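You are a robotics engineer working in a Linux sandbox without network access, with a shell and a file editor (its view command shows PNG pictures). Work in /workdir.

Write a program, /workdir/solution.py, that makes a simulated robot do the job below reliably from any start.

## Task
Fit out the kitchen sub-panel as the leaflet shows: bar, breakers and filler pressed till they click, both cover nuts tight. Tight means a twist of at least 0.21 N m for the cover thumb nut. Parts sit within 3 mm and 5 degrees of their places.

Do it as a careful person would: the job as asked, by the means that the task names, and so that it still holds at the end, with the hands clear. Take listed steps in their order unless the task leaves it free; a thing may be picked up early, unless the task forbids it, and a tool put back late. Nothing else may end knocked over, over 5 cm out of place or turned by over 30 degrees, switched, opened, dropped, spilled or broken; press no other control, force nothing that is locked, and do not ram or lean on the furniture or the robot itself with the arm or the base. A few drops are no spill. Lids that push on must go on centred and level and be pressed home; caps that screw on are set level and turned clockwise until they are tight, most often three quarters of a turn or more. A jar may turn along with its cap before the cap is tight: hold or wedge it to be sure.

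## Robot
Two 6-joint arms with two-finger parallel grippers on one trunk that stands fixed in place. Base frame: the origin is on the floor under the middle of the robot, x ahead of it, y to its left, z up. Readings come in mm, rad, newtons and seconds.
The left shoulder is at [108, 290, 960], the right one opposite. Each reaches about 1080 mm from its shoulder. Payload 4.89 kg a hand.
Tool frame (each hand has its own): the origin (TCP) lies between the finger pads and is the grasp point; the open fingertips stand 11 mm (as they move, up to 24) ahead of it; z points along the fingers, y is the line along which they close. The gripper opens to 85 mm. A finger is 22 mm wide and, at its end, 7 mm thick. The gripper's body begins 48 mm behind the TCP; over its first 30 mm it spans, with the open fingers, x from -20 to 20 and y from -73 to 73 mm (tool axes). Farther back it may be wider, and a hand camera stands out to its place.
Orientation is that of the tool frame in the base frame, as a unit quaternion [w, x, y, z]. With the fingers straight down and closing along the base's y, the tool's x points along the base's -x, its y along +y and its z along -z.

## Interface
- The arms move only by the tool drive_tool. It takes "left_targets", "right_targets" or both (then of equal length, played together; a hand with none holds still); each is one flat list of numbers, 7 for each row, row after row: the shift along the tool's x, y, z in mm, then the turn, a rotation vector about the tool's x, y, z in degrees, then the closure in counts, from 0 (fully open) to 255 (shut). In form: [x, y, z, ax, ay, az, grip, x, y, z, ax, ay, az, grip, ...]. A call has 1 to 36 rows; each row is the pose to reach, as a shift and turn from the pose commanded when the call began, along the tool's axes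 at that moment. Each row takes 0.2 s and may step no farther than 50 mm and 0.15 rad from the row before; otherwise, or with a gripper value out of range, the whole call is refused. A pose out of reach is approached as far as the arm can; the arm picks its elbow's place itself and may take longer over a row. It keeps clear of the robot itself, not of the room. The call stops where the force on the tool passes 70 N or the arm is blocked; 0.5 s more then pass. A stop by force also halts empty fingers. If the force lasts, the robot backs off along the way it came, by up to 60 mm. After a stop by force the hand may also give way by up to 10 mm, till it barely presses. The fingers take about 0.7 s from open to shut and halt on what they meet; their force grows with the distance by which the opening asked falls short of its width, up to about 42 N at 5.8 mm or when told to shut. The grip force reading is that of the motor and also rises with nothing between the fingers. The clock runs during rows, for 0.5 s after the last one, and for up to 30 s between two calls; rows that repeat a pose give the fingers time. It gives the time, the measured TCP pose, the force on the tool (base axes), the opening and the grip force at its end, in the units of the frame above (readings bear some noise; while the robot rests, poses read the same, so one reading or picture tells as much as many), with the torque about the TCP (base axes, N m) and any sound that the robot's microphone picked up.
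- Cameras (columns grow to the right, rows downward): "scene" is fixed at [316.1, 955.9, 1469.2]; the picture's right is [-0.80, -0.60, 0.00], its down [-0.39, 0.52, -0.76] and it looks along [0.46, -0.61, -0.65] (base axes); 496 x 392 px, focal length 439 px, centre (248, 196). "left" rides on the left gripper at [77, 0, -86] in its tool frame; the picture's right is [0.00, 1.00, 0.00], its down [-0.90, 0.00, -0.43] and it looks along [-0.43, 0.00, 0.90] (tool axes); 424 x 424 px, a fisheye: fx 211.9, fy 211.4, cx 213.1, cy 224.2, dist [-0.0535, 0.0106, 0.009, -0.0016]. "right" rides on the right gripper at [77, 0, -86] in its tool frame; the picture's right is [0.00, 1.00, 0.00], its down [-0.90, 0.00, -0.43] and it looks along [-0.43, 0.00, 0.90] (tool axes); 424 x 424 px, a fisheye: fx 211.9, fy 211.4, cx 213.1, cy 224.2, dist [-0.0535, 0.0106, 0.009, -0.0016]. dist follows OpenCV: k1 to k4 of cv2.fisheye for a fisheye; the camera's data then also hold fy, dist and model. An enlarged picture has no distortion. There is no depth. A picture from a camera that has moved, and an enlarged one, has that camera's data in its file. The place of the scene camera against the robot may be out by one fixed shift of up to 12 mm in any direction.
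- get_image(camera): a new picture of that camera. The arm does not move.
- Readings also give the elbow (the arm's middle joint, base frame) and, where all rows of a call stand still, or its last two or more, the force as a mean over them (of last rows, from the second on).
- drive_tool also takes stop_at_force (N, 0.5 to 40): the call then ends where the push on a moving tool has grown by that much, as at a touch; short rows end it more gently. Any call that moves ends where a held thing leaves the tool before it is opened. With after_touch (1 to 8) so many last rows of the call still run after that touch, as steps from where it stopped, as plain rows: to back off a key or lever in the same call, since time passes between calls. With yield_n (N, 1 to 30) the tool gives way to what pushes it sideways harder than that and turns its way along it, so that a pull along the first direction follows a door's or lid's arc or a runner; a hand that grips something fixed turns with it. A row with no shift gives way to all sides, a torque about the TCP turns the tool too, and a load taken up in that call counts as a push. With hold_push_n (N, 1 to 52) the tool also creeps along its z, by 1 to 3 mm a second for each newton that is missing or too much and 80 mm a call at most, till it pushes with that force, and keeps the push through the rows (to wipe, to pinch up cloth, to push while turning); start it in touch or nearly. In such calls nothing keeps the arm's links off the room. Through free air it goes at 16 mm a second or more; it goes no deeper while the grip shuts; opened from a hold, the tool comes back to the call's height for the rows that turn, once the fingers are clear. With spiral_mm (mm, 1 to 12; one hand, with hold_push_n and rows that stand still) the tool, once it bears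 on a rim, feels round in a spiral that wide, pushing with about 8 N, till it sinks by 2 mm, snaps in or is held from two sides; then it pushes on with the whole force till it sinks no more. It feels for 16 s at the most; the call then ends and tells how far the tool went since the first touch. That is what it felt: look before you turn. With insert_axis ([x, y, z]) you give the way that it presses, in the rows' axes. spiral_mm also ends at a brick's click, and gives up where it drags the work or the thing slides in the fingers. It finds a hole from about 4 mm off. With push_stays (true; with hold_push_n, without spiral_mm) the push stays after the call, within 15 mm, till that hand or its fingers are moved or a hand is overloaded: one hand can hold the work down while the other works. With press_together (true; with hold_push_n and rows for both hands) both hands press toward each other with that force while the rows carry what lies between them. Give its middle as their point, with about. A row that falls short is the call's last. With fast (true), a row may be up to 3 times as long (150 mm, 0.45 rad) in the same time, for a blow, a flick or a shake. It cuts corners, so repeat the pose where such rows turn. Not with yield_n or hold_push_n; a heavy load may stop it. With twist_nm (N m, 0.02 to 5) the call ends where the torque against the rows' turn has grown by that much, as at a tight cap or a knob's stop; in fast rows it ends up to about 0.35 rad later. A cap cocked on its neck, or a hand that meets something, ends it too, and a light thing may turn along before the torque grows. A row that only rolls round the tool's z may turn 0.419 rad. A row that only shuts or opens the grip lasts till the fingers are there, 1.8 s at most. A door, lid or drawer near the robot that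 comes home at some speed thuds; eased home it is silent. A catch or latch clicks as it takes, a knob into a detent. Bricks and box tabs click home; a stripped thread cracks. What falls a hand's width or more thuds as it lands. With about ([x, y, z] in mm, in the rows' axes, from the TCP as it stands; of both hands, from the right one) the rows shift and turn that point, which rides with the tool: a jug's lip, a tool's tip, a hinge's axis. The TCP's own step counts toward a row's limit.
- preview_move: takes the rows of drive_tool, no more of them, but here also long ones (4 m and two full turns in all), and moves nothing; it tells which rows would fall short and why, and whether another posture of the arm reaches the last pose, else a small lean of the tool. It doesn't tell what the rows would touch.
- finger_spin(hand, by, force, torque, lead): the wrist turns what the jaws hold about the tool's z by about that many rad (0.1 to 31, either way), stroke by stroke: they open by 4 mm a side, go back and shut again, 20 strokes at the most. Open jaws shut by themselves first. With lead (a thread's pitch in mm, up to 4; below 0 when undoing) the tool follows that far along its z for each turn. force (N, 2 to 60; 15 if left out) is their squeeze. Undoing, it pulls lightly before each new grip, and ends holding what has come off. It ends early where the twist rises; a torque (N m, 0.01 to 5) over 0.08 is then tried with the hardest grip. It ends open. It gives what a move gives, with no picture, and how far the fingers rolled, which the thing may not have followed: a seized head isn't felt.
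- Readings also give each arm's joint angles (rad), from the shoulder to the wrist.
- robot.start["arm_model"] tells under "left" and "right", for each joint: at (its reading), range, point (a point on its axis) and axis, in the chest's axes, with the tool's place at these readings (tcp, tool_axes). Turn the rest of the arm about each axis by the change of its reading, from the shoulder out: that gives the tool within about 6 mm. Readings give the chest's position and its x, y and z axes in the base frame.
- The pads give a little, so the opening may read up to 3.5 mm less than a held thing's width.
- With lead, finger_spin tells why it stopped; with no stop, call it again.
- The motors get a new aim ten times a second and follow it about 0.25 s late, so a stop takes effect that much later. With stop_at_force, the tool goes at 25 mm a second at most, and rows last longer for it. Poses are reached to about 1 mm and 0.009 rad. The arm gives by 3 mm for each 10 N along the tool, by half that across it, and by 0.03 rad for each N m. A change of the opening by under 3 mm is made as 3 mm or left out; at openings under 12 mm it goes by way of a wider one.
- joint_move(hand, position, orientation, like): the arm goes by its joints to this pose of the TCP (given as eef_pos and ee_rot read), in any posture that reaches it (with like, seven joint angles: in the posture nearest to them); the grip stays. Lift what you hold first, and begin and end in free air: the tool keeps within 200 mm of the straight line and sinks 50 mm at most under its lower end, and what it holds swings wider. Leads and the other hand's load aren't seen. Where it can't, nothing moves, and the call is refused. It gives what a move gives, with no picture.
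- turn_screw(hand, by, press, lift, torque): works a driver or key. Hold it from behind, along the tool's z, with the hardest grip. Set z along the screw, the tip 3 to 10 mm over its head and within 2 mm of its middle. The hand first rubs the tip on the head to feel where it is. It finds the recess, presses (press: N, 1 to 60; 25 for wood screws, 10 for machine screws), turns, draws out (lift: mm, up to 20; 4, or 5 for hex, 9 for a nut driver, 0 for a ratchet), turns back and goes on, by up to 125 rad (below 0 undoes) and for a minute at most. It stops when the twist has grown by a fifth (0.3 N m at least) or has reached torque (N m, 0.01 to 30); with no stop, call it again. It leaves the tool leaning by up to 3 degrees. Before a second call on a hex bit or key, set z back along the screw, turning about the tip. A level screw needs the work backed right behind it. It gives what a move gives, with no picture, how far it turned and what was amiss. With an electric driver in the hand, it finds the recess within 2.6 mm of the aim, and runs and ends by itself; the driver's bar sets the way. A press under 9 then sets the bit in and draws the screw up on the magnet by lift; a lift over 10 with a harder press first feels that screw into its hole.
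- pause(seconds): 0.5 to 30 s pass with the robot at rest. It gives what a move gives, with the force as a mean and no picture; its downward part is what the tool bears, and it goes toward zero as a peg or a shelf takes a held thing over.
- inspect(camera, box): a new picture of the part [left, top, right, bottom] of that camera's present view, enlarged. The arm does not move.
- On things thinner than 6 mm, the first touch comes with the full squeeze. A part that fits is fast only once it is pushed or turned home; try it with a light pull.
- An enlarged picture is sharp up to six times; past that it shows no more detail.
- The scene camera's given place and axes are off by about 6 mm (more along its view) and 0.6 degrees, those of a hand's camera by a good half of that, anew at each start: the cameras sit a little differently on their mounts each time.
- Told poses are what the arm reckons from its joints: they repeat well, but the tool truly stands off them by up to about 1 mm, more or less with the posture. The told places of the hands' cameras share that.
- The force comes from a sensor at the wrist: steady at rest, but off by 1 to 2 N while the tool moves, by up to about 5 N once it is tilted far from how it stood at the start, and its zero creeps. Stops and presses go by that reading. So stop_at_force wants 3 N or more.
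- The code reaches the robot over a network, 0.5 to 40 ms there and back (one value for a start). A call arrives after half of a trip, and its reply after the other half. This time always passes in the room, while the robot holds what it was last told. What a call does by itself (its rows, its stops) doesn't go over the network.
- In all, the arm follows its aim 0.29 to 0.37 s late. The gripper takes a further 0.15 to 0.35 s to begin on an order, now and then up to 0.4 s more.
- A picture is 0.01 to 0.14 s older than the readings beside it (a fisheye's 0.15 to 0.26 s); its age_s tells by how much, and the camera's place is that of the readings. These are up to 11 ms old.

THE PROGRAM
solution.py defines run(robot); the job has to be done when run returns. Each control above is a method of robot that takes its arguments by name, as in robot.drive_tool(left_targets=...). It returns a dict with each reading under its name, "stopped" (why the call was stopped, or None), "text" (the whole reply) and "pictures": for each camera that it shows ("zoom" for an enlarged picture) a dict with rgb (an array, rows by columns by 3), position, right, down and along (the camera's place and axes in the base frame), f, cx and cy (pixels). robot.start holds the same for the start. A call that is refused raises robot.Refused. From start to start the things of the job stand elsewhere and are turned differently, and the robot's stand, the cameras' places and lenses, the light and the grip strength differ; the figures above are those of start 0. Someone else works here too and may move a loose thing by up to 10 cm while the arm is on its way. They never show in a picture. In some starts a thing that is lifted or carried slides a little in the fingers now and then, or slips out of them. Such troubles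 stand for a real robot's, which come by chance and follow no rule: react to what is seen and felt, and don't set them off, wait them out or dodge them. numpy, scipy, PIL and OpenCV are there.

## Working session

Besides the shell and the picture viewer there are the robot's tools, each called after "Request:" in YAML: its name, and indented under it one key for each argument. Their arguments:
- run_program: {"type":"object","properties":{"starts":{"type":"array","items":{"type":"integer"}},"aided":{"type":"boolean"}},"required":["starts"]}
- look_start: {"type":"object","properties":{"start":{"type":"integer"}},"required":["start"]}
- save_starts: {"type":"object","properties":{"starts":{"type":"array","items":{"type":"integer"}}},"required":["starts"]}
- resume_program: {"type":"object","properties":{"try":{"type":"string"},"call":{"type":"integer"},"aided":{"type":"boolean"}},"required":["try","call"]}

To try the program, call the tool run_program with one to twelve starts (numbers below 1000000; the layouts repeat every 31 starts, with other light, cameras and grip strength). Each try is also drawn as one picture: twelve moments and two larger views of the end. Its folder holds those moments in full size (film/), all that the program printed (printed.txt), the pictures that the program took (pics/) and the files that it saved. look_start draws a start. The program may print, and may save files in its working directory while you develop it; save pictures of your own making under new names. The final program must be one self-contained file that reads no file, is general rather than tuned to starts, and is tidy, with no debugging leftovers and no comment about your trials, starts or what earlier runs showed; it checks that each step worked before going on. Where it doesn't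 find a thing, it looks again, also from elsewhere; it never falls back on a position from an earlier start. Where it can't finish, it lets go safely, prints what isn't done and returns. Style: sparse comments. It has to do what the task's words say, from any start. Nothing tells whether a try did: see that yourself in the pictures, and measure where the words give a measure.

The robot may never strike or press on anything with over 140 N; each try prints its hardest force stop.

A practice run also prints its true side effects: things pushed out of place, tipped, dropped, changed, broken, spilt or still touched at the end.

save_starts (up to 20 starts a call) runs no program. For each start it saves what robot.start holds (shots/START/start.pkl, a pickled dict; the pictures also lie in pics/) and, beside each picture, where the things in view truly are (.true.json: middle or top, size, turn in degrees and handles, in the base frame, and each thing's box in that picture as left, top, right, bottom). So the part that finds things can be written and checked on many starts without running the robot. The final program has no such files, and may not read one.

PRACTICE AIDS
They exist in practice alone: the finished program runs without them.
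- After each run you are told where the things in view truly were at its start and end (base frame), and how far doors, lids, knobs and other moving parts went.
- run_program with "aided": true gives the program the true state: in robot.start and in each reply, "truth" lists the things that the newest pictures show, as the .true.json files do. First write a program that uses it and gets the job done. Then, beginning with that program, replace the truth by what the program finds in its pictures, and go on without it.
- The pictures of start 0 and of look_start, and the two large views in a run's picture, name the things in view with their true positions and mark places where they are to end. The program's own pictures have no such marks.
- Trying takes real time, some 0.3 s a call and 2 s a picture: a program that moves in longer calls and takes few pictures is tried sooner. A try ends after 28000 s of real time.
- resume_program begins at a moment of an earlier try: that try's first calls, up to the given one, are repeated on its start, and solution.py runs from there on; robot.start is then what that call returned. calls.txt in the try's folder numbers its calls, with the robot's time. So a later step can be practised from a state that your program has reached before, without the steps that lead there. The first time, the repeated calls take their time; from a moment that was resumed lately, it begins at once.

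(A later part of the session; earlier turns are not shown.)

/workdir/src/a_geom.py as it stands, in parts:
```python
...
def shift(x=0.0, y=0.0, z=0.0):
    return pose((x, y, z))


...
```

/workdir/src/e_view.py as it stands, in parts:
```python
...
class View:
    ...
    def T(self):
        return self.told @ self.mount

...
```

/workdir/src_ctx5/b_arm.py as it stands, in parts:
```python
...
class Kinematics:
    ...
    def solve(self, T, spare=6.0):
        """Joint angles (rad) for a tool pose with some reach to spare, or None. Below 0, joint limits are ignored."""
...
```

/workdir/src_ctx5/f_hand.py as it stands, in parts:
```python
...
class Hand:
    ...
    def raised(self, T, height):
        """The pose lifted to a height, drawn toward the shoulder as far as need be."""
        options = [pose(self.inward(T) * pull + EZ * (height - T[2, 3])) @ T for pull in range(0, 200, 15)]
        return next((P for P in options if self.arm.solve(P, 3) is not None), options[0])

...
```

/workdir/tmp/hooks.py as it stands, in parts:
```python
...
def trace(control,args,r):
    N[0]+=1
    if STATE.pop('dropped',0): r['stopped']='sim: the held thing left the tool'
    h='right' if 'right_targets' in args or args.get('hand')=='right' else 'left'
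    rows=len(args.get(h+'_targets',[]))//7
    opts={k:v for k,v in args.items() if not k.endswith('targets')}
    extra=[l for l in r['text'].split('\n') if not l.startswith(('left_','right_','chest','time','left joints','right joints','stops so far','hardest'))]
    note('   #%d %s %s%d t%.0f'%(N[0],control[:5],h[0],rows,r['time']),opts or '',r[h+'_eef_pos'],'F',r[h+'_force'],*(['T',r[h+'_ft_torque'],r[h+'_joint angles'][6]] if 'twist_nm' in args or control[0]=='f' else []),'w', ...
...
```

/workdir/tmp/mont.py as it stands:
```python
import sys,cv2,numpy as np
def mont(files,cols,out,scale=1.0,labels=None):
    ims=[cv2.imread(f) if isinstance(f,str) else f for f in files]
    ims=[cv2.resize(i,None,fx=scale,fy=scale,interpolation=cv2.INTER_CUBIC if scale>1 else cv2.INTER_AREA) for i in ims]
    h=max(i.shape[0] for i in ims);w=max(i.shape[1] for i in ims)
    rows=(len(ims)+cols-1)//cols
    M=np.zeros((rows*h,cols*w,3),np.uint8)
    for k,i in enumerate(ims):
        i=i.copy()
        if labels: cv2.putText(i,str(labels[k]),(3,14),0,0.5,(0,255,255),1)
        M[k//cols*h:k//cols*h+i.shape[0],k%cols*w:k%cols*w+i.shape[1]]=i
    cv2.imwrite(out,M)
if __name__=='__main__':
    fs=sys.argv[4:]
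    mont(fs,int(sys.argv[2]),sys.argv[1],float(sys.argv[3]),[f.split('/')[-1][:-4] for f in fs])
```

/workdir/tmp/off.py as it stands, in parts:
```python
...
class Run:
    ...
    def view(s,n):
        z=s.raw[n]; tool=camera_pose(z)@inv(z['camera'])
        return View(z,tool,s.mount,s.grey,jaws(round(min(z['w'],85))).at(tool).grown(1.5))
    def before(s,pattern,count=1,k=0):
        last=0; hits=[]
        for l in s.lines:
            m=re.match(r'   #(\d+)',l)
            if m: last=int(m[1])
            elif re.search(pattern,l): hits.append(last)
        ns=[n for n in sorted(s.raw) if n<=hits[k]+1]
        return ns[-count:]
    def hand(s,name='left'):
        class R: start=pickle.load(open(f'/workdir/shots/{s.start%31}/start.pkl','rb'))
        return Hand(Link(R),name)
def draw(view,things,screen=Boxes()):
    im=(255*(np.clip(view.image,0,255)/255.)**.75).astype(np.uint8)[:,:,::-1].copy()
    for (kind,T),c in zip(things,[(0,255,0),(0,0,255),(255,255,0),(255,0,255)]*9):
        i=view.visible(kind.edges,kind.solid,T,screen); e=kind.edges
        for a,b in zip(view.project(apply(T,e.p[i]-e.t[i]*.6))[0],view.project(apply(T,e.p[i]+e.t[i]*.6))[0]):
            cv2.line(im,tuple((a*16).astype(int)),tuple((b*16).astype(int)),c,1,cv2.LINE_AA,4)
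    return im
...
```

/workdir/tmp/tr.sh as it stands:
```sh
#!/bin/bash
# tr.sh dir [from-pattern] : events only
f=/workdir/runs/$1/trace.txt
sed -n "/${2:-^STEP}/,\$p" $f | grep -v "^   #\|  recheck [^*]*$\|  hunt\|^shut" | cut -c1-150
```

```bash
cd /workdir && cat src/i_plan.py; cat src/e_view.py
```

```text
from h_find import *  #DEV
# ---------------------------------------------------------------- planning grasps

STEEPEST = 62
LEANS = [turn(axis, sign * angle) for angle in (20, 35, 50, 70, 90) for axis in (EY, EX) for sign in (1, -1)]


@functools.lru_cache(maxsize=None)
def pinch_grasps(kind):
    """The ways in which the pads can lie on a kind's faces, in groups of one orientation, the firmest first."""
    groups = []
    for axis, span in kind.pinches:
        s, closing = np.reshape(span, (3, 2)).astype(float), np.eye(3)[axis]
        width = s[axis, 1] - s[axis, 0]
        s[axis] = s[axis].mean()
        face = np.array(list(itertools.product(*(np.arange(lo + 0.5, hi + 0.01) if hi > lo else [lo] for lo, hi in s))))
        fingers = jaws(int(width) + 4).at(shift(z=-fingertip(int(width) + 4)))
        for angle in np.arange(0, 360, 7.5 if kind.name == "nut" else 15):
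            z = turn(closing, angle)[:3, (axis + 2) % 3]
            A, group = frame(s.mean(1), z, cross(closing, z)), []
            x, _, depth = apply(inv(A), face).T
            for u, tip in itertools.product(np.linspace(-1, 1, 7 + 8 * (x.max() > 40)) * max(x.max() - 7, 4),
                                            depth.min() + np.r_[6:19:1.5, 20:36:3]):
                under = (np.abs(x - u) < 11) & (depth < tip)
                if (under.sum() > min(130, 0.45 * len(face)) and tip < depth.max() + 6
                        and fingers.at(A @ shift(u, 0, tip)).clearance(kind.solid) > 1.4):
                    merit = min(under.sum() / min(280, len(face)), 1) - norm(face[under].mean(0) - kind.middle) / 100
                    group.append((merit - abs(u) / 1000, A @ shift(u, 0, tip - fingertip(width))))
            group.sort(key=lambda pair: -pair[0])
            for spin, flip in itertools.product(range(0, 180, 20) if kind.name == "nut" else [0], (0, 180)):
                S, F = turn(EZ, spin), turn(EZ, flip)
                groups.append([Grasp(S @ G @ F, width, merit) for merit, G in group])
    return [group for group in groups if group]


def slope(T):
    return angle_between(T[:3, 2], -EZ)


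def levelled(kind, T):
    """The pose turned about its middle into the nearest one that it can rest in."""
    up = max((T[:3, :3] @ rest[2, :3] for rest in kind.rests), key=lambda v: v[2])
    return nudge(T, np.r_[0, 0, 0, unit(cross(up, EZ)) * np.radians(angle_between(up, EZ))], apply(T, kind.middle))


class Access:
    """How a hand gets at a thing: the grasp, the opening, and the shift that takes it into free air."""

    def __init__(self, thing, grasp, opening, away):
        self.thing, self.grasp, self.opening, self.away = thing, grasp, opening, away
        self.T = thing.T @ grasp.G


class Planner:
    """Finds how to get hold of a kind of thing, setting it down and taking it anew where need be."""

    def __init__(self, hand, kind, board, others, margin):
        self.hand, self.kind, self.board = hand, kind, board
        self.ground, self.others = FIXTURES[:2].at(board), others.grown(margin)
        self.obstacles, self.solved = self.ground + self.others, {}

    def access(self, thing, grasp):
        key = thing, grasp.G.tobytes()
        if key not in self.solved:
            self.solved[key] = self.approach(thing, grasp)
        return self.solved[key]

    def approach(self, thing, grasp):
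        T, hand = thing.T @ grasp.G, self.hand
        if jaws(int(grasp.width)).at(T).clearance(self.obstacles, 2) < 1 or hand.room(T, self.obstacles, hand.palm) < 5:
            return None
        if hand.tries(T) > 1:
            return None
        around, solid = self.obstacles + thing.solid, thing.solid
        tight = min(solid.clearance(self.others), 0) - 0.5
        for extra, way in itertools.product((20, 14, 10) if grasp.rough else (14, 8), (EZ, unit(EZ + hand.inward(T) / 2), -T[:3, 2])):
            opening, found = int(min(grasp.width + extra, 85)), None
            for distance in range(0, 170, 10):
                move = pose(way * distance)
                empty, load = jaws(opening).at(move @ T).clearance(around), solid.at(move).clearance(self.others)
                if empty < 1 or load < tight or hand.room(move @ T, self.obstacles, hand.palm, 3) < 5:
                    break
                if distance >= 30 and min(empty, load) > 11:
                    found = Access(thing, grasp, opening, way * distance)
                    if solid.at(move).clearance(CLUTTER.at(self.board)) > 8:
                        break
            if found:
                return found
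        return None

    def accesses(self, thing, groups, sag=None, rest=None):
        """The grasps that work, the better ones first.

        With sag they are rough ones, made as if the thing were turned by it. With rest they also suit setting it down so.
        """
        poses = [thing.T @ (np.eye(4) if sag is None else sag)] + ([] if rest is None else [self.kind.resting(rest)])
        rated = [(group[0].merit - sum((a / 70) ** 2 for a in slopes), group) for group in groups
                 for slopes in [[slope(P @ group[0].G) for P in poses]] if max(slopes) < STEEPEST]
        for _, group in sorted(rated, key=lambda pair: -pair[0]):
            if self.hand.room(poses[0] @ group[0].G, self.obstacles, self.hand.palm, -20) < -25:
                continue
            tips = jaws(int(group[0].width))[:4]
            grasps = (g if sag is None else Grasp(sag @ g.G, g.width, g.merit, True) for g in group
                      if rest is None or tips.at(poses[1] @ g.G).corners()[:, 2].min() > 1.2)
            yield from itertools.islice(filter(None, (self.access(thing, g) for g in grasps)), 2)

    def direct(self, thing):
        """An access that leads to fitting the thing without setting it down again."""
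        for grasp in sorted(self.kind.holds, key=lambda g: (abs(g.G[1, 3]), -(thing.T @ g.G @ DOWN)[0, 0])):
            found = slope(thing.T @ grasp.G) < 25 and self.access(thing, grasp)
            if found:
                return found
        if self.kind.name == "bar":
            groups = [group for group in pinch_grasps(self.kind) if abs(group[0].G[1, 2]) < 0.55]
            return next((found for sag in self.sags(thing) for found in self.accesses(thing, groups, sag)), None)
        return None

    def spots(self):
        """Roomy places on the board within easy reach."""
        rated, mark = [], Boxes.spans([(-1, 1, -1, 1, 4, 30)])
        if self.kind.name == "cover":
            return [self.board @ shift(x, y) for y in (293, 280, -280) for x in (-46, -20, -60)]
        for x, y in itertools.product(range(-180, 100, 10), range(-370, 400, 15)):
            P = self.board @ shift(x, y)
            if norm((P[:3, 3] - self.hand.arm.base)[:2]) < 870:
                room = min(mark.at(P).clearance(self.others, 70), x - BOARD[0] - 5, y - BOARD[2] - 5)
                rated.append((room + 0.05 * min(x, -100), P))
        chosen = []
        for room, P in sorted(rated, key=lambda pair: -pair[0]):
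            if room > 5 and len(chosen) < 10 and all(gap(P, other)[0] > 40 for other in chosen):
                chosen.append(P)
        return chosen

    def places(self, rest):
        """The thing at the spots where it has room, each with the spot's rank."""
        for (rank, P), yaw in itertools.product(enumerate(self.spots), range(0, 360, 30)):
            thing = Thing(self.kind, P @ self.kind.resting(rest, yaw))
            corners = apply(inv(self.board), thing.solid.corners())
            if thing.solid.clearance(self.others) > 4 and np.all(corners[:, :2] > (BOARD[0] + 8, BOARD[2] + 8)):
                yield rank, thing

    def setting_down(self, places, grasp):
        """Accesses to the places, first those that are roomy and have the hand point away from the shoulder."""
        def awkward(place):
            T = place[1].T @ grasp.G
            return 0.3 * place[0] + T[:3, 2] @ self.hand.inward(T) - 0.1 * (T @ DOWN)[0, 0]

        return filter(None, (self.access(thing, grasp) for _, thing in sorted(places, key=awkward)))

    def sags(self, thing):
        yield None
        flat = inv(thing.T) @ levelled(self.kind, thing.T)
        if gap(flat, np.eye(4))[1] > 8:
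            yield flat
        if self.kind.name == "bar":
            yield from (flat @ shift(z=10) @ turn(EY, roll) @ shift(z=-10) for roll in (-6, 6, -12, 12, -24, 24))

    def transfer(self, thing, depth, rests=None):
        """Where to take and where to leave a thing so that it can be fitted after so many transfers (any, for 0)."""
        kind = self.kind
        rests = rests or kind.rests[:1 if depth == 1 else None]
        if kind.name == "nut":
            rests = [rest @ turn(EZ, spin) for rest in rests for spin in range(0, 180 if abs(rest[2, 2]) < 1 - 1e-6 else 1, 20)]
        for sag, rest in itertools.product(self.sags(thing), rests):
            settle, places, leads_on = np.eye(4) if sag is None else sag, None, {}
            for take in itertools.islice(self.accesses(thing, pinch_grasps(kind), sag, rest), 16):
                places = list(self.places(rest @ inv(settle))) if places is None else places
                for leave in self.setting_down([p for p in places if leads_on.get(p[1], True)], take.grasp):
                    if depth and leave.thing not in leads_on:
                        lying = Thing(kind, leave.thing.T @ settle)
                        leads_on[leave.thing] = self.direct(lying) if depth == 1 else self.transfer(lying, depth - 1)
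                    if leads_on.get(leave.thing, True):
                        return take, leave
        return None

    def manages(self, thing):
        return bool(self.direct(thing) or self.transfer(thing, 0))

    def dragging(self, thing):
        """A tool pose that has the shut fingertips on a thing's top, and the shift to draw it by."""
        solid, outfit = thing.solid, jaws(0) + self.hand.palm
        above, tight = thing.middle + 100 * EZ, min(solid.clearance(self.others), 0) - 1
        top = pose(above - EZ * min(solid.cast(above, -EZ[None])[0][0], 100))
        touches = [top @ turn(direction(azimuth, 90), lean) @ turn(EZ, yaw) @ DOWN @ shift(z=-fingertip(0))
                   for lean in (0, 15, 30) for azimuth in range(0, 360 if lean else 1, 45) for yaw in range(-90, 270, 30)]
        touches = [T for T in touches if self.hand.room(T, self.obstacles, outfit) > 1.5]
        fallback = None
        for distance, azimuth in itertools.product((25, 50, 12, 80), range(0, 360, 30)):
            way = [pose(direction(azimuth, 90) * distance * share) for share in (1, 0.75, 0.5, 0.25)]
            moved = Thing(self.kind, way[0] @ thing.T)
            before, after = apply(inv(self.board), [thing.middle, moved.middle])[:, 0]
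            if after > min(before, BOARD[0] + 30) and all(solid.at(move).clearance(self.others) > tight for move in way):
                touch = next((T for T in touches if self.hand.room(way[0] @ T, self.obstacles, outfit) > 1.5), None)
                if touch is not None and self.manages(moved):
                    return touch, way[0]
                fallback = fallback or (touch is not None and (touch, way[0]))
        if not fallback:
            raise Trouble(f"there is no way to take the {self.kind.name}")
        return fallback


from d_parts import *  #DEV
# ---------------------------------------------------------------- pictures

def chroma(image):
    """Red against blue, and green against both."""
    r, g, b = np.moveaxis(image / (image.sum(-1, keepdims=True) + 20), -1, 0)
    return np.stack([r - b, 1.5 * g - 0.75 * (r + b)], -1)


def ramp(value, zero, one):
    return np.clip((value - zero) / (one - zero), 0, 1)


def camera_pose(picture):
    u, _, w = np.linalg.svd(np.column_stack([picture[k] for k in ("right", "down", "along")]))
    return pose(picture["position"], u @ w)


class View:
    """An enlarged picture of a hand camera, taken with the tool at a pose.

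    mount (the camera's correction) and grey (how it shows a grey as dark as the board) are shared by all its views.
    screen holds the fingers.
    """

    def __init__(self, picture, tool, mount, grey, screen):
        self.told, self.tool = camera_pose(picture), tool
        self.mount, self.grey, self.screen = mount, grey, screen
        self.f, self.centre = picture["f"], np.array([picture["cx"], picture["cy"]]) - 0.5
        self.image = cv2.GaussianBlur(np.asarray(picture["rgb"], np.float32), (0, 0), 0.7)
        self.size = np.array(self.image.shape[1::-1])

    @property
    def T(self):
        return self.told @ self.mount

    def project(self, points):
        q = apply(inv(self.T), points)
        depth = np.maximum(q[..., 2], 1e-3)
        return self.centre + self.f * q[..., :2] / depth[..., None], depth

    def inside(self, uv, border=2):
        return (uv[..., 0] > border) & (uv[..., 1] > border) & \
            (uv[..., 0] < self.size[0] - 1 - border) & (uv[..., 1] < self.size[1] - 1 - border)

    def rays(self, uv):
        d = (np.asarray(uv, float) - self.centre) / self.f
        return unit(np.concatenate([d, np.ones(d.shape[:-1] + (1,))], -1)) @ self.T[:3, :3].T

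    def sample(self, image, uv):
        flat = uv.reshape(len(uv), -1, 2).astype(np.float32)
        got = cv2.remap(image, flat, None, cv2.INTER_LINEAR, borderMode=cv2.BORDER_REPLICATE)
        return got.reshape(uv.shape[:-1] + image.shape[2:])

    def tones(self):
        """How much each pixel looks like each tone, from 0 to 255."""
        image = cv2.GaussianBlur(self.image, (0, 0), 0.8) * (40 / self.grey).astype(np.float32)
        (warm, green), level = np.moveaxis(chroma(image), 2, 0), image.mean(2)
        neutral = ramp(np.hypot(warm, green), 0.11, 0.05)
        tones = {GREY: neutral, WHITE: neutral * ramp(level, 62, 100), DARK: neutral * ramp(level, 130, 80),
                 RED: ramp(-green, 0.1, 0.2) * ramp(warm, 0.1, 0.25), GREEN: ramp(green, 0.06, 0.16),
                 BLUE: ramp(-warm, 0.1, 0.2)}
        return (255 * np.array([tones[t] for t in sorted(tones)])).astype(np.uint8)

    def cues(self):
        """Brightness and hue, on a scale on which their contrasts compare."""
        image = cv2.GaussianBlur(self.image, (0, 0), 1.0) * (40 / self.grey).astype(np.float32)
        return np.dstack([np.log(image.mean(2) + 15), 2.5 * chroma(image)])

    def contours(self):
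        """For eight directions, each pixel's distance to the next edge that runs that way, in quarter pixels."""
        dx, dy = (cv2.Sobel(self.cues(), -1, *d) * 125 for d in ((1, 0), (0, 1)))
        best = (dx * dx + dy * dy).argmax(2)[..., None]
        dx, dy = (np.take_along_axis(d, best, 2)[..., 0] for d in (dx, dy))
        edge = cv2.Canny(dx.astype(np.int16), dy.astype(np.int16), 24, 48, L2gradient=True) > 0
        way = np.arctan2(dx, -dy) * 8 / np.pi
        far = [cv2.distanceTransform(1 - (edge & (np.abs((way - k + 4) % 8 - 4) < 1)).astype(np.uint8), cv2.DIST_L2, 3)
               for k in range(8)]
        return np.minimum(4 * np.array(far), 255).astype(np.uint8)

    def pixels(self, uv):
        """Rows and columns next to picture points."""
        return tuple(np.clip(uv[..., k] + 0.5, 0, self.size[k] - 1).astype(np.intp) for k in (1, 0))

    def visible(self, edges, solid, T, screen):
        eye = apply(inv(T), self.T[:3, 3])
        to_eye = unit(eye - edges.p)
        a, b = (to_eye * edges.n).sum(1), (to_eye * edges.m).sum(1)
        facing = np.where(edges.rim, a * b < 0, np.maximum(a, b) > 0.12)
        facing &= np.abs((to_eye * unit(edges.t)).sum(1)) < 0.95
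        i = np.nonzero(facing & self.inside(self.project(apply(T, edges.p))[0], 5))[0]
        near = edges.p[i] + 1.2 * to_eye[i]
        i = i[~solid.grown(-0.3).hide(eye, near)]
        return i[~(self.screen + screen).hide(self.T[:3, 3], apply(T, edges.p[i]))]

    def match(self, edges, i, T, reach):
        """Finds the picture's edge next to each piece.

        Returns the normals of the planes through the eye and the edges found, and weights (0 where there is none).
        """
        X, span = apply(T, edges.p[i]), edges.t[i] @ T[:3, :3].T
        (uv, depth), (end, _) = self.project(X), self.project(X + span)
        along = end - uv
        across = unit(along)[:, ::-1] * (1, -1)
        scale = self.f / depth
        step = np.clip(reach * scale / 8, 0.5, 1.5)
        offsets = np.arange(-11, 12) * step[:, None]
        grid = (uv[:, None, None] + offsets[:, :, None, None] * across[:, None, None]
                + np.linspace(-0.75, 0.75, 5)[:, None] * along[:, None, None])
        profile = self.sample(self.image, grid).mean(2)
        slope = (profile[:, 2:] - profile[:, :-2]) / (2 * step[:, None, None])
        level = profile[:, 1:-1].mean(2) + 25
        hue = slope - profile[:, 1:-1] * (slope.mean(2) / level)[..., None]
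        strength = np.sqrt((slope ** 2).mean(2) + 3 * (hue ** 2).mean(2))
        a, b, c = strength[:, :-2], strength[:, 1:-1], strength[:, 2:]
        peak = (b >= a) & (b > c) & (b / level[:, 1:-1] > 0.012) & (b > 0.9)
        side = np.sign(np.round(((self.project(X + edges.light[i] @ T[:3, :3].T)[0] - uv) * across).sum(1), 6))
        peak &= side[:, None] * slope[:, 1:-1].mean(2) >= 0
        place = offsets[:, 2:-2] + step[:, None] * 0.5 * (a - c) / np.minimum(a - 2 * b + c, -1e-6)
        sure = np.minimum(b / level[:, 1:-1] / 0.06, 1)
        sigma = np.maximum(reach * scale, 2.0)[:, None] * 0.6
        merit = np.where(peak, (sure + 0.15 * b / (b.max(1, keepdims=True) + 1e-6))
                         * np.exp(-0.5 * (place / sigma) ** 2), 0)
        k = (np.arange(len(i)), merit.argmax(1))
        found = uv + np.where(merit[k] > 0, place[k], 0)[:, None] * across
        plane = unit(np.cross(self.rays(found), self.rays(found + unit(along))))
        weight = np.where(merit[k] > 0.01, sure[k], 0) * np.clip(norm(along, axis=1) / 3, 0.3, 1)
        return plane, weight


def nudge(T, step, centre):
    """The pose shifted by step[:3] and turned by step[3:] (rad) about a centre."""
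    R = rotation(step[3:])
    return pose(centre + step[:3] + R @ (T[:3, 3] - centre), R @ T[:3, :3])
```

```bash
cd /workdir && cat > tmp/t12.py <<'E'
from off import *
r=Run('025_start70'); h=r.hand(); T=r.raw[441]['T']
print(T.round(2), h.arm.hand,h.arm.wrist,h.arm.offset,h.arm.base)
for dz in (0,30,63,100):
    P=shift(z=dz)@T
    print(dz,h.arm.solve(P,-20),h.arm.solve(P,3), (h.raised(T,T[2,3]+dz)-P)[:3,3])
print(np.degrees(h.arm.range))
E
cd tmp && python3 t12.py; cd ..; tmp/tr.sh 025_start73 | head -40
```

```text
[[ 5.0000e-01 -5.0000e-02  8.7000e-01  5.9758e+02]
 [-2.0000e-02 -1.0000e+00 -4.0000e-02  4.1778e+02]
 [ 8.7000e-01  0.0000e+00 -5.0000e-01  8.5982e+02]
 [ 0.0000e+00  0.0000e+00  0.0000e+00  1.0000e+00]] 242.06342999999995 99.95951000000004 -134.02956999999998 [ 60.1 420.1 960.2]
0 [-0.4467156   0.69110801  2.51757216  4.20117236  1.14375356  2.88236906] [-0.4467156   0.69110801  2.51757216  4.20117236  1.14375356  2.88236906] [0. 0. 0.]
30 None None [0. 0. 0.]
63 None None [0. 0. 0.]
100 None None [0. 0. 0.]
[[-170.00001556  170.00001556]
 [ -94.99984018  112.00007092]
 [   2.00019566  164.00000153]
 [ -66.00015434  273.00006543]
 [-170.00001556  170.00001556]
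 [-175.00021824  175.00021824]]
STEP neutral bar
  recheck bar 0.93 0.11 0.36 *
MOVE bar [-182.97   -5.62   12.93] tilt 97.32 w 20.00 34 slope 11.37 
  hover 0.95 0.05 0.06
  sight bar 0.97 [-0.17  0.    0.1 ]
  watch 0.97
  in right 0.80 [-0.53 71.81 -2.08] [0.99 0.64 0.67]
TROUBLE the hands cannot meet
TROUBLE the hands cannot meet
TROUBLE the hands cannot meet
TROUBLE the hands cannot meet
TROUBLE the hands cannot meet
TROUBLE the hands cannot meet
TROUBLE the hands cannot meet
TROUBLE the hands cannot meet
TROUBLE the hands cannot meet
TROUBLE the hands cannot meet
```

```bash
cd /workdir && sed -n '/^STEP neutral/,/hands cannot/p' runs/025_start73/trace.txt | cut -c1-170; cat > tmp/t12.py <<'E'
from off import *
r=Run('025_start73')
ns=r.before('in right',3)
ns=r.before('sight bar',1)+r.before('  watch',1)+ns
print(ns)
mont([draw(r.view(n),[]) for n in ns],3,'/workdir/tmp/m.png',1.0)
E
cd tmp && python3 t12.py
```

```text
STEP neutral bar
   #56 drive l13 t153  [697.4, 319.7, 896.8] F [-0.2, 0.1, 0.7] w 85.20 0.10  
   #58 drive l10 t156  [778.9, 375.0, 857.7] F [-0.9, 0.2, -0.6] w 85.20 0.00  
   #60 drive l10 t158  [696.8, 430.4, 897.0] F [0.7, 0.4, -0.1] w 85.20 0.00  
  recheck bar 0.93 0.11 0.36 *
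  recheck filler 0.87 0.29 0.20 
MOVE bar [-182.97   -5.62   12.93] tilt 97.32 w 20.00 34 slope 11.37 
   #62 drive l10 t162  [667.3, 379.4, 879.9] F [0.3, 1.5, 0.1] w 85.20 0.10  
  hover 0.95 0.05 0.06
   #64 drive l1 t164  [667.3, 379.4, 879.9] F [0.2, 1.3, -0.1] w 33.50 0.10  
   #65 drive l24 t169 {'stop_at_force': 6} [667.5, 379.8, 790.0] F [0.2, 0.1, 0.0] w 33.50 0.00  
   #66 drive l1 t170  [667.4, 379.9, 790.0] F [0.0, -0.1, 0.4] w 20.00 46.80  
shut 20.00 20.00
  sight bar 0.97 [-0.17  0.    0.1 ]
   #68 drive l11 t173  [667.3, 379.4, 879.5] F [0.0, 0.6, -0.9] w 20.00 47.10  
   #69 drive l9 t176  [741.6, 171.9, 910.0] F [-1.2, -0.1, -1.4] w 20.00 46.90  
  watch 0.97
   #71 drive r23 t181  [644.6, 87.9, 955.9] F [-0.6, -1.6, -1.7] w 85.20 0.20  
   #72 drive r1 t183  [644.6, 87.9, 956.0] F [-0.5, -1.7, -1.7] w 34.00 0.20  
   #73 drive r18 t187 {'stop_at_force': 6} [683.9, 122.5, 925.5] F [-1.0, -2.0, -1.6] w 34.00 0.00  
   #74 drive r1 t188  [684.1, 122.5, 925.9] F [-0.6, -1.4, 0.0] w 12.00 47.00  
shut 12.00 12
   #75 drive l1 t190  [741.9, 171.7, 910.3] F [-1.0, 0.2, 0.0] w 36.00 0.10  
   #76 drive l8 t192  [774.5, 199.4, 952.8] F [-1.3, 0.6, -0.3] w 36.00 0.00  
   #77 drive l1 t193  [774.5, 199.4, 952.7] F [-1.3, 0.6, -0.5] w 85.20 0.10  
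   #78 drive r36 t201  [675.1, 138.6, 925.7] F [-1.0, -1.8, -1.8] w 12.00 46.60  
   #79 drive r6 t203  [673.7, 139.5, 925.8] F [-0.6, -1.4, -1.8] w 12.00 47.00  
   #80 drive l12 t206  [774.0, 220.9, 984.0] F [-0.4, 0.3, -0.7] w 85.20 0.00  
   #82 drive l17 t211  [765.3, 203.8, 996.5] F [-0.3, 1.1, 0.0] w 85.20 0.10  
   #84 drive l14 t214  [765.1, 116.8, 996.5] F [-0.1, 0.2, 0.5] w 85.20 0.00  
  in right 0.80 [-0.53 71.81 -2.08] [0.99 0.64 0.67]
TROUBLE the hands cannot meet
[67, 70, 81, 83, 85]
```

View /workdir/tmp/m.png

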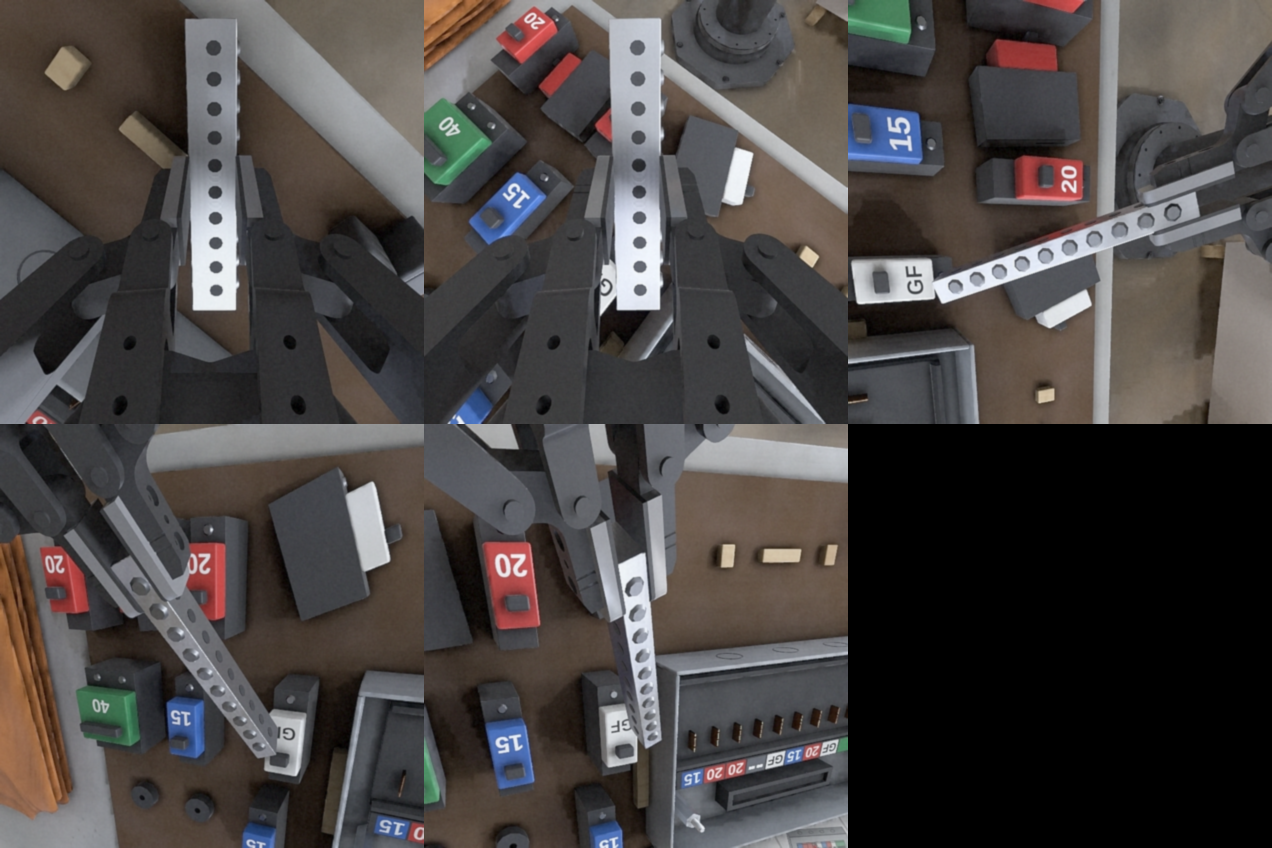

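```bash
cd /workdir && sed -n '/^STEP left thumb/,$p' runs/025_start62/trace.txt | grep -B1 "^landed" | grep -v "^--" | cut -c1-150 | head -44; sed -n '/^STEP cover/,$p' runs/025_start62/trace.txt | grep "box\|DROP\|TROUBLE\|STEP\|seated" | cut -c1-150 | head -40
```

```text
   #848 drive l24 t2041 {'stop_at_force': 5} [903.8, 490.9, 849.9] F [-0.1, 1.2, 0.9] w 26.00 49.10 STOP stopped in row 14 (left hand): force got 
landed [-0.03  0.11  6.39] [-0.13  0.11 -0.02] for [-0. -0. -0.]
   #941 drive l24 t2399 {'stop_at_force': 5} [901.5, 226.4, 855.1] F [0.1, -0.2, 3.0] w 27.60 48.70 STOP stopped in row 12 (left hand): force got 
landed [ 0.33  0.95 10.8 ] [ 0.29 -0.05  0.32] for [-0. -0. -0.]
   #946 drive l24 t2407 {'stop_at_force': 5} [901.1, 226.1, 854.8] F [0.1, -0.4, 1.9] w 27.60 49.00 STOP stopped in row 13 (left hand): force got 
landed [ 0.36  1.11 10.5 ] [-0.29  0.27 -0.02] for [-0. -0. -0.]
   #951 drive l24 t2414 {'stop_at_force': 5} [901.8, 226.4, 855.6] F [0.6, -0.3, 2.2] w 27.60 49.20 STOP stopped in row 12 (left hand): force got 
landed [ 0.24  0.62 11.3 ] [-0.04 -0.38  0.09] for [-0.  -0.3 -0. ]
   #956 drive l24 t2422 {'stop_at_force': 5} [901.7, 226.3, 855.2] F [0.1, -0.2, 1.4] w 27.60 48.50 STOP stopped in row 13 (left hand): force got 
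landed [ 0.09  0.85 10.9 ] [ 0.14 -0.01 -0.02] for [-0.  -0.3 -0. ]
   #961 drive l24 t2429 {'stop_at_force': 5} [901.6, 226.8, 855.4] F [-0.4, -0.4, 2.4] w 27.60 49.00 STOP stopped in row 12 (left hand): force got 
landed [ 0.43  0.47 11.1 ] [ 0.14 -0.01 -0.02] for [-0.  -0.3 -0. ]
   #966 drive l24 t2436 {'stop_at_force': 5} [902.0, 226.4, 855.7] F [-1.8, -1.9, 2.6] w 27.60 49.10 STOP stopped in row 12 (left hand): force got 
landed [-0.07  0.64 11.4 ] [ 0.2  -0.11 -0.02] for [-0.3 -0.3 -0. ]
   #971 drive l24 t2443 {'stop_at_force': 5} [901.6, 227.0, 855.8] F [0.9, -0.4, 1.9] w 27.60 48.50 STOP stopped in row 12 (left hand): force got 
landed [ 0.41  0.03 11.5 ] [-0.39  0.21 -0.02] for [-0.  -0.6 -0. ]
   #976 drive l24 t2450 {'stop_at_force': 5} [902.0, 227.1, 856.0] F [-0.6, -0.4, 1.9] w 27.60 48.70 STOP stopped in row 11 (left hand): force got 
landed [ 0.21 -0.07 11.7 ] [-0.02  0.03 -0.14] for [-0.3 -0.6 -0. ]
   #981 drive l24 t2458 {'stop_at_force': 5} [902.2, 226.7, 855.6] F [0.0, -0.3, 1.8] w 27.60 48.90 STOP stopped in row 11 (left hand): force got 
landed [-0.16  0.17 11.3 ] [-0.02  0.03 -0.14] for [-0.6 -0.3 -0. ]
   #986 drive l24 t2465 {'stop_at_force': 5} [902.7, 227.5, 856.7] F [-0.2, 0.5, 2.3] w 27.60 49.20 STOP stopped in row 12 (left hand): force got 
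landed [-0.19 -0.77 12.4 ] [-0.02  0.03 -0.02] for [-0.6 -0.6 -0. ]
   #991 drive l24 t2472 {'stop_at_force': 5} [903.1, 227.4, 856.5] F [0.3, 0.0, 2.8] w 27.60 49.00 STOP stopped in row 11 (left hand): force got 
landed [-0.58 -0.89 12.2 ] [-0.02  0.03 -0.25] for [-0.9 -0.3 -0. ]
   #996 drive l24 t2479 {'stop_at_force': 5} [902.1, 226.4, 855.4] F [0.2, -0.9, 2.0] w 27.60 48.50 STOP stopped in row 12 (left hand): force got 
landed [-0.23  0.49 11.1 ] [-0.02  0.03  0.09] for [-0.9 -0.  -0. ]
   #1001 drive l24 t2486 {'stop_at_force': 5} [902.4, 226.5, 855.7] F [1.1, -0.4, 1.9] w 27.60 48.80 STOP stopped in row 12 (left hand): force got 
landed [-0.39  0.28 11.4 ] [ 0.04 -0.07  0.09] for [-1.2 -0.  -0. ]
   #1006 drive l24 t2493 {'stop_at_force': 5} [901.2, 227.5, 855.6] F [0.1, -0.1, 2.2] w 27.60 48.90 STOP stopped in row 12 (left hand): force got 
landed [ 1.16  0.02 11.3 ] [ 0.04 -0.07  0.09] for [ 0.9 -0.6 -0. ]
   #1011 drive l24 t2501 {'stop_at_force': 5} [901.4, 227.1, 855.3] F [-0.8, -0.7, 2.5] w 27.60 49.10 STOP stopped in row 12 (left hand): force got 
landed [ 0.78  0.27 11.  ] [ 0.04 -0.07  0.09] for [ 0.6 -0.9 -0. ]
   #1016 drive l24 t2508 {'stop_at_force': 5} [901.4, 227.5, 855.5] F [0.8, -0.8, 2.0] w 27.60 48.90 STOP stopped in row 12 (left hand): force got 
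landed [ 0.94 -0.11 11.2 ] [-0.02  0.03 -0.37] for [ 0.6 -0.9 -0. ]
   #1047 drive l24 t2563 {'stop_at_force': 5} [901.1, 226.9, 855.3] F [-0.4, -0.2, 2.4] w 27.90 48.50 STOP stopped in row 11 (left hand): force got 
landed [ 0.72  0.1  10.9 ] [ 0.11 -0.13  0.09] for [-0. -0. -0.]
   #1052 drive l24 t2570 {'stop_at_force': 5} [901.1, 226.7, 855.3] F [1.2, 0.1, 1.7] w 27.90 49.10 STOP stopped in row 12 (left hand): force got 
landed [ 0.72  0.3  10.9 ] [ 0.11 -0.13  0.09] for [-0.3 -0.  -0. ]
   #1057 drive l24 t2578 {'stop_at_force': 5} [901.4, 226.5, 855.3] F [0.1, -1.1, 2.1] w 27.90 48.20 STOP stopped in row 12 (left hand): force got 
landed [ 0.42  0.5  10.9 ] [ 0.11 -0.13 -0.37] for [-0.3 -0.  -0. ]
   #1062 drive l24 t2586 {'stop_at_force': 5} [901.4, 226.6, 855.4] F [0.4, -1.0, 1.7] w 27.90 48.70 STOP stopped in row 13 (left hand): force got 
landed [ 0.42  0.4  11.  ] [ 0.11 -0.13  0.09] for [-0.3 -0.3 -0. ]
   #1067 drive l24 t2593 {'stop_at_force': 5} [901.6, 226.9, 855.5] F [0.5, -0.3, 3.2] w 27.90 48.70 STOP stopped in row 12 (left hand): force got 
landed [ 0.34 -0.08 11.1 ] [-0.23 -0.36  0.09] for [-0.3 -0.3 -0. ]
STEP cover
  box [ 0.77 -0.02 -0.  ] -0.17 0.79
DROP cover 14 21 {}
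TROUBLE a part slipped out of the left hand
  box [-0.5   0.07  0.  ] 0.05 0.13
seated cover 0.86 [0.64 0.21 0.97] [-0.04  0.03  0.17]
STEP filler plate
seated filler 0.84 [ 0.36 -0.16 -0.44] [-1.17 -0.37 -0.04]
STEP left thumb nut
DROP left thumb nut 8 19 {}
TROUBLE a part slipped out of the left hand
  box [1.02 0.35 0.  ] -0.05 0.28
seated nut 0.80 [-0.03  0.17 -0.36] [  0.99  -0.39 -92.04]
STEP right thumb nut
  box [ 0.18 -0.15  0.  ] 0.01 0.28
DROP right thumb nut 12 24 {'stop_at_force': 5}
TROUBLE a part slipped out of the left hand
TROUBLE a part slipped out of the left hand
  box [ 0.14 -0.62  0.  ] -0.00 0.30
TROUBLE the nut did not go into its seat
TROUBLE a part slipped out of the left hand
  box [-0.94 -0.4  -0.  ] -0.06 0.29
TROUBLE the nut did not go into its seat
  box [-0.57 -0.73 -0.  ] -0.04 0.30
TROUBLE the nut did not go into its seat
  box [-0.77 -0.59 -0.  ] -0.05 0.31
TROUBLE the nut did not go into its seat
```

```bash
cd /workdir && for s in 68 72; do echo == $s; sed -n '/^STEP cover/,$p' runs/025_start$s/trace.txt | grep "box\|DROP\|TROUBLE\|STEP\|seated\|MOVE\|found\|DRAG" | cut -c1-150 | head -70; done; grep -h "^  box" runs/023*/trace.txt | awk '{print $NF}' | sort -n | awk '{a[NR]=$1} END{for(i=1;i<=10;i++) printf "%s ", a[int(NR*i/10)]}'
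```

```text
== 68
STEP cover
  box [ 0.56  0.14 -0.  ] -0.20 0.80
MOVE cover [-46.3  292.92  27.09] tilt 0.13 w 14 28 slope 0.13 
DROP cover 1 33 {'stop_at_force': 5}
TROUBLE a part slipped out of the left hand
seated cover 0.85 [ 1.08 -0.06  0.91] [-0.12  0.19  0.  ]
STEP filler plate
MOVE filler [-132.45  134.77   12.44] tilt 89.96 w 30.00 38 slope 14.99  [-100.  -325.    12.1] 90.00
MOVE filler [-100.4  -324.55   12.93] tilt 90.30 w 16.00 30 slope 45.30  [-100. -325.   15.] 0.00
MOVE filler [ -99.42 -324.6    15.  ] tilt 0.00 w 16 30 slope 0.00 
DROP filler plate 9 20 {}
TROUBLE a part slipped out of the left hand
found filler [ -69.46 -254.     12.91] 90.57
MOVE filler [ -69.54 -254.36   12.06] tilt 90.28 w 30.00 44 slope 0.31  [-100.  -325.    12.1] 90.00
MOVE filler [ -99.61 -325.33   12.17] tilt 89.80 w 16.00 30 slope 44.80  [-100. -325.   15.] 0.00
MOVE filler [-100.4  -324.46   15.  ] tilt 0.00 w 16 30 slope 0.00 
DROP filler plate 11 20 {}
TROUBLE a part slipped out of the left hand
found filler [ -43.35 -154.28   76.4 ] 16.09
MOVE filler [ -43.36 -154.21   77.6 ] tilt 15.27 w 16 30 slope 15.27 
seated filler 0.80 [ 0.29 -0.77  0.36] [  -1.73   -2.64 -179.27]
STEP left thumb nut
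MOVE nut [  54.63 -289.92    8.  ] tilt 0.00 w 26.80 40 slope 0.00 
  box [ 0.74 -0.22  0.  ] -0.04 0.27
DROP left thumb nut 12 24 {'stop_at_force': 5}
TROUBLE a part slipped out of the left hand
MOVE nut [-224.79 -278.75    8.  ] tilt 0.00 w 26.80 40 slope 0.00 
DROP left thumb nut 11 19 {}
TROUBLE a part slipped out of the left hand
found nut [25.07 48.93 69.05] 0.97
MOVE nut [25.1  48.64 69.29] tilt 0.72 w 26.80 34 slope 0.72 
  box [-0.24  0.22 -0.  ] 0.02 0.28
TROUBLE the nut did not go into its seat
MOVE nut [ -99.64 -324.74    8.  ] tilt 0.00 w 26.80 40 slope 0.00 
  box [-0.24  0.53 -0.  ] 0.02 0.28
seated nut 0.86 [-1.22  0.77 -0.35] [ 0.89 -1.41  5.46]
STEP right thumb nut
MOVE nut [-99.93 244.77   8.  ] tilt 0.00 w 26.80 40 slope 0.00 
  box [-0.9   0.66 -0.  ] -0.03 0.38
seated nut 0.84 [ 0.13  0.51 -0.03] [-0.1  -0.59  2.3 ]
== 72
STEP cover
  box [0.44 0.12 0.  ] 0.01 0.83
MOVE cover [-46.28 292.88  26.44] tilt 0.20 w 14 28 slope 0.20 
DROP cover 8 21 {}
TROUBLE a part slipped out of the left hand
  box [-0.01 -0.12 -0.  ] -0.01 0.53
MOVE cover [-25.06 162.44  74.13] tilt 19.55 w 14 28 slope 19.55 
DROP cover 5 33 {'stop_at_force': 5}
TROUBLE a part slipped out of the left hand
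seated cover 0.86 [0.13 0.66 0.5 ] [-0.42 -0.07 -0.35]
STEP filler plate
MOVE filler [-164.27  134.45   12.72] tilt 90.47 w 30.00 44 slope 0.47  [-100.  -325.    12.1] 90.00
MOVE filler [ -99.07 -325.04   12.25] tilt 89.94 w 16.00 30 slope 44.94  [-100. -325.   15.] 0.00
MOVE filler [-100.56 -325.46   15.  ] tilt 0.00 w 16 30 slope 0.00 
seated filler 0.86 [-0.    0.21 -0.15] [  -0.19   -0.22 -179.94]
STEP left thumb nut
MOVE nut [  55.03 -289.74    8.  ] tilt 0.00 w 26.80 40 slope 0.00  [-100. -325.    8.] 0.00
MOVE nut [ -99.6  -325.56    8.  ] tilt 0.00 w 26.80 40 slope 0.00 
  box [0.72 0.06 0.  ] -0.04 0.28
seated nut 0.73 [-0.23  0.16 -0.51] [-0.77 -0.9  90.57]
STEP right thumb nut
MOVE nut [ 153.93 -261.49    8.  ] tilt 0.00 w 26.80 40 slope 30.00  [-100. -325.    8.] 0.00
TROUBLE a part slipped out of the left hand
found nut [ -83.64 -346.91    8.01] 178.86
MOVE nut [ -83.52 -346.81    6.97] tilt 179.53 w 26.80 40 slope 0.47  [-100. -325.    8.] 180.00
MOVE nut [ -99.6  -325.82    7.41] tilt 179.44 w 26.80 40 slope 0.56  [-100. -325.    8.] 180.00
MOVE nut [ -99.36 -325.68    7.44] tilt 179.62 w 26.80 40 slope 0.38  [-100. -325.    8.] 180.00
MOVE nut [ -99.23 -325.99    7.45] tilt 179.73 w 26.80 40 slope 0.27  [-100. -325.    8.] 180.00
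MOVE nut [ -99.19 -325.16    7.45] tilt 179.66 w 26.80 40 slope 0.34  [-100. -325.    8.] 180.00
MOVE nut [ -99.3  -325.7     7.24] tilt 179.28 w 26.80 40 slope 0.72  [-100. -325.    8.] 180.00
MOVE nut [ -99.62 -325.42    7.78] tilt 179.52 w 26.80 40 slope 44.52  [-100.   -325.     13.58] 90.00
MOVE nut [ -98.21 -327.82    8.05] tilt 86.01 w 26.80 40 slope 41.01  [-100. -325.    8.] 0.00
MOVE nut [-100.02 -326.24    7.23] tilt 179.33 w 26.80 40 slope 0.67  [-100. -325.    8.] 180.00
MOVE nut [ -99.3  -326.08    7.33] tilt 179.53 w 26.80 40 slope 0.47  [-100. -325.    8.] 180.00
TROUBLE the nut could not be set upright
MOVE nut [ -99.58 -325.76    7.41] tilt 179.42 w 26.80 40 slope 0.58  [-100. -325.    8.] 180.00
MOVE nut [ -99.77 -325.54    7.34] tilt 179.35 w 26.80 40 slope 0.65  [-100. -325.    8.] 180.00
MOVE nut [ -99.81 -325.61    7.68] tilt 178.06 w 26.80 40 slope 43.07  [-100.   -280.     13.58] 90.00
MOVE nut [-101.63 -281.46   13.22] tilt 90.40 w 26.80 40 slope 30.40  [-100. -325.    8.] 0.00
TROUBLE a part slipped out of the left hand
found nut [ -45.51 -352.88    8.  ] 0.00
MOVE nut [ -45.23 -352.95    8.  ] tilt 0.00 w 26.80 40 slope 0.00 
  box [ 0.54 -0.02  0.  ] 0.03 0.27
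TROUBLE the nut did not go into its seat
MOVE nut [-100.55 -324.97    8.  ] tilt 0.00 w 26.80 40 slope 0.00 
  box [0.54 0.07 0.  ] 0.03 0.29
seated nut 0.87 [-0.18 -0.31 -0.22] [ 0.11 -0.62  3.37]
0.30 0.77 0.81 0.84 0.85 0.87 0.90 0.91 0.93 0.98 
```

```bash
cd /workdir && cat > tmp/t13.py <<'E'
import glob,re
for f in sorted(glob.glob('/workdir/runs/02[1-5]*/trace.txt')):
    step='';batch=None;prev='';sight=''
    for l in open(f):
        if l.startswith('STEP'): step=l.strip()
        if 'nut' not in step: continue
        if l.startswith('shut'):
            if batch: print(f[14:25],step[5:10],w,sight,len(batch),batch[:6]); 
            batch=[];w=l.split()[1]
        if l.startswith('  sight'): sight=l[12:].strip()
        if l.startswith('landed'):
            batch.append(float(re.findall(r'-?\d+\.?\d*',l)[2]))
    if batch: print(f[14:25],step[5:10],w,sight,len(batch),batch[:6])
E
python3 tmp/t13.py
```

```text
021_start0/ right 26.00 0.88 [ 0.38 -0.01 -0.62] 2 [10.6, 5.4]
021_start0/ right 27.20 0.93 [ 0.49 -0.01 -0.7 ] 1 [5.5]
021_start17 right 26.90 0.77 [ 0.35 -0.03 -0.51] 1 [4.44]
021_start17 right 27.70 0.83 [ 0.72 -0.04 -0.82] 1 [5.5]
021_start2/ right 26.00 0.78 [ 0.08  0.02 -0.27] 1 [5.4]
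021_start2/ right 27.20 0.92 [ 0.19  0.03 -0.28] 1 [5.3]
021_start21 right 27.60 0.72 [ 0.46 -0.06 -1.2 ] 1 [5.5]
021_start21 right 27.60 0.75 [ 0.94 -0.05 -1.22] 1 [5.7]
021_start25 right 28.00 0.88 [ 0.26  0.   -0.85] 1 [5.4]
021_start25 right 27.30 0.92 [ 0.16  0.02 -0.99] 1 [5.7]
021_start27 right 27.30 0.88 [ 0.2   0.01 -0.37] 1 [5.7]
021_start27 right 27.50 0.93 [ 0.58  0.01 -0.51] 1 [5.82]
021_start30 right 26.90 0.78 [-0.18 -0.02  0.11] 1 [5.4]
021_start30 right 26.40 0.90 [ 0.04 -0.03 -0.26] 1 [5.6]
021_start9/ right 26.10 0.80 [ 0.69  0.02 -0.64] 1 [5.5]
021_start9/ right 27.10 0.92 [ 0.91  0.02 -0.93] 1 [5.6]
023_start1/ right 26.00 0.91 [-0.01 -0.01 -0.81] 1 [5.1]
023_start1/ right 26.00 0.92 [ 0.41 -0.02 -0.72] 2 [10.5, 5.7]
023_start10 right 27.50 0.90 [ 0.15 -0.03 -1.02] 1 [4.9]
023_start10 right 27.50 0.91 [ 0.55 -0.02 -1.03] 1 [5.21]
023_start12 right 27.50 0.92 [ 0.96 -0.03 -1.14] 1 [5.5]
023_start12 right 27.50 0.90 [ 0.43 -0.02 -0.75] 1 [5.7]
023_start13 right 27.50 0.84 [ 0.8  -0.05 -0.57] 1 [5.4]
023_start13 right 27.50 0.85 [ 0.65 -0.05 -0.93] 1 [5.1]
023_start18 right 27.60 0.68 [ 0.88 -0.05 -1.32] 1 [5.3]
023_start18 right 27.90 0.66 [ 0.68 -0.05 -0.68] 2 [10.7, 5.7]
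023_start23 right 27.90 0.65 [ 0.57 -0.06 -0.15] 1 [5.8]
023_start23 right 27.90 0.64 [-0.3  -0.04  0.61] 1 [5.5]
023_start3/ right 27.20 0.83 [ 0.44  0.04 -1.13] 1 [5.3]
023_start4/ right 26.80 0.75 [ 0.77 -0.04 -0.83] 1 [5.2]
023_start4/ right 27.50 0.77 [ 0.74 -0.05 -0.64] 1 [5.49]
023_start5/ right 28.10 0.91 [ 0.42  0.   -0.66] 1 [5.7]
023_start5/ right 27.50 0.86 [ 0.42  0.   -0.97] 1 [5.4]
023_start6/ right 27.50 0.85 [-0.25  0.04 -0.34] 1 [5.3]
023_start6/ right 26.00 0.79 [-0.33  0.03 -0.34] 1 [5.4]
023_start7/ right 28.00 0.92 [ 0.07 -0.02 -0.48] 1 [5.29]
023_start7/ right 26.00 0.82 [ 0.33 -0.01 -1.07] 1 [5.3]
023_start8/ right 27.60 0.85 [ 0.42 -0.05 -0.98] 1 [5.4]
023_start8/ right 26.00 0.85 [ 0.15 -0.05 -0.62] 1 [5.5]
024_start11 right 27.90 0.62 [ 1.05  0.05 -1.37] 1 [5.6]
024_start11 right 26.00 0.66 [ 0.46  0.03 -1.22] 1 [3.77]
024_start14 right 27.50 0.84 [ 0.23  0.03 -1.  ] 1 [5.5]
024_start14 right 27.30 0.90 [-0.02  0.03 -0.27] 1 [5.6]
025_start62 right 27.30 0.83 [-0.49  0.01  0.9 ] 1 [6.39]
025_start62 right 27.60 0.94 [ 0.23  0.   -0.63] 16 [10.8, 10.5, 11.3, 10.9, 11.1, 11.4]
025_start62 right 27.90 0.91 [ 0.41  0.03 -0.87] 16 [10.9, 10.9, 10.9, 11.0, 11.1, 12.4]
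025_start62 right 27.90 0.90 [-0.11  0.01 -0.54] 16 [10.5, 11.0, 11.2, 11.5, 11.5, 12.5]
025_start62 right 27.60 0.86 [ 0.35  0.02 -0.73] 16 [11.0, 11.1, 11.2, 11.5, 11.6, 11.0]
025_start63 right 27.50 0.92 [ 0.16  0.01 -0.82] 1 [5.3]
025_start63 right 27.30 0.84 [ 0.02  0.01 -0.12] 1 [4.78]
025_start64 right 27.30 0.90 [ 0.19 -0.02 -0.53] 1 [5.8]
025_start68 left  28.10 0.79 [ 0.39 -0.02 -0.19] 16 [11.38, 11.69, 11.88, 12.88, 12.78, 11.48]
025_start68 right 26.40 0.86 [ 0.32 -0.03 -0.63] 8 [11.1, 10.9, 11.1, 11.1, 12.13, 11.33]
025_start68 right 27.20 0.89 [ 0.9  -0.03 -0.91] 3 [10.2, 10.0, 4.87]
025_start69 right 27.30 0.76 [ 0.   -0.04 -0.04] 1 [5.6]
025_start69 right 26.80 0.70 [-0.35 -0.04 -0.1 ] 1 [4.94]
025_start71 right 27.60 0.90 [ 0.17  0.02 -0.46] 1 [5.4]
025_start71 right 27.60 0.90 [ 0.56  0.02 -0.43] 1 [5.3]
025_start72 right 26.00 0.62 [ 0.17 -0.04  0.95] 1 [5.4]
025_start72 right 26.80 0.60 [ 0.09 -0.04  0.09] 16 [10.7, 11.0, 11.3, 10.2, 10.5, 10.7]
025_start72 right 28.10 0.59 [ 0.66 -0.04 -0.36] 1 [5.3]
```

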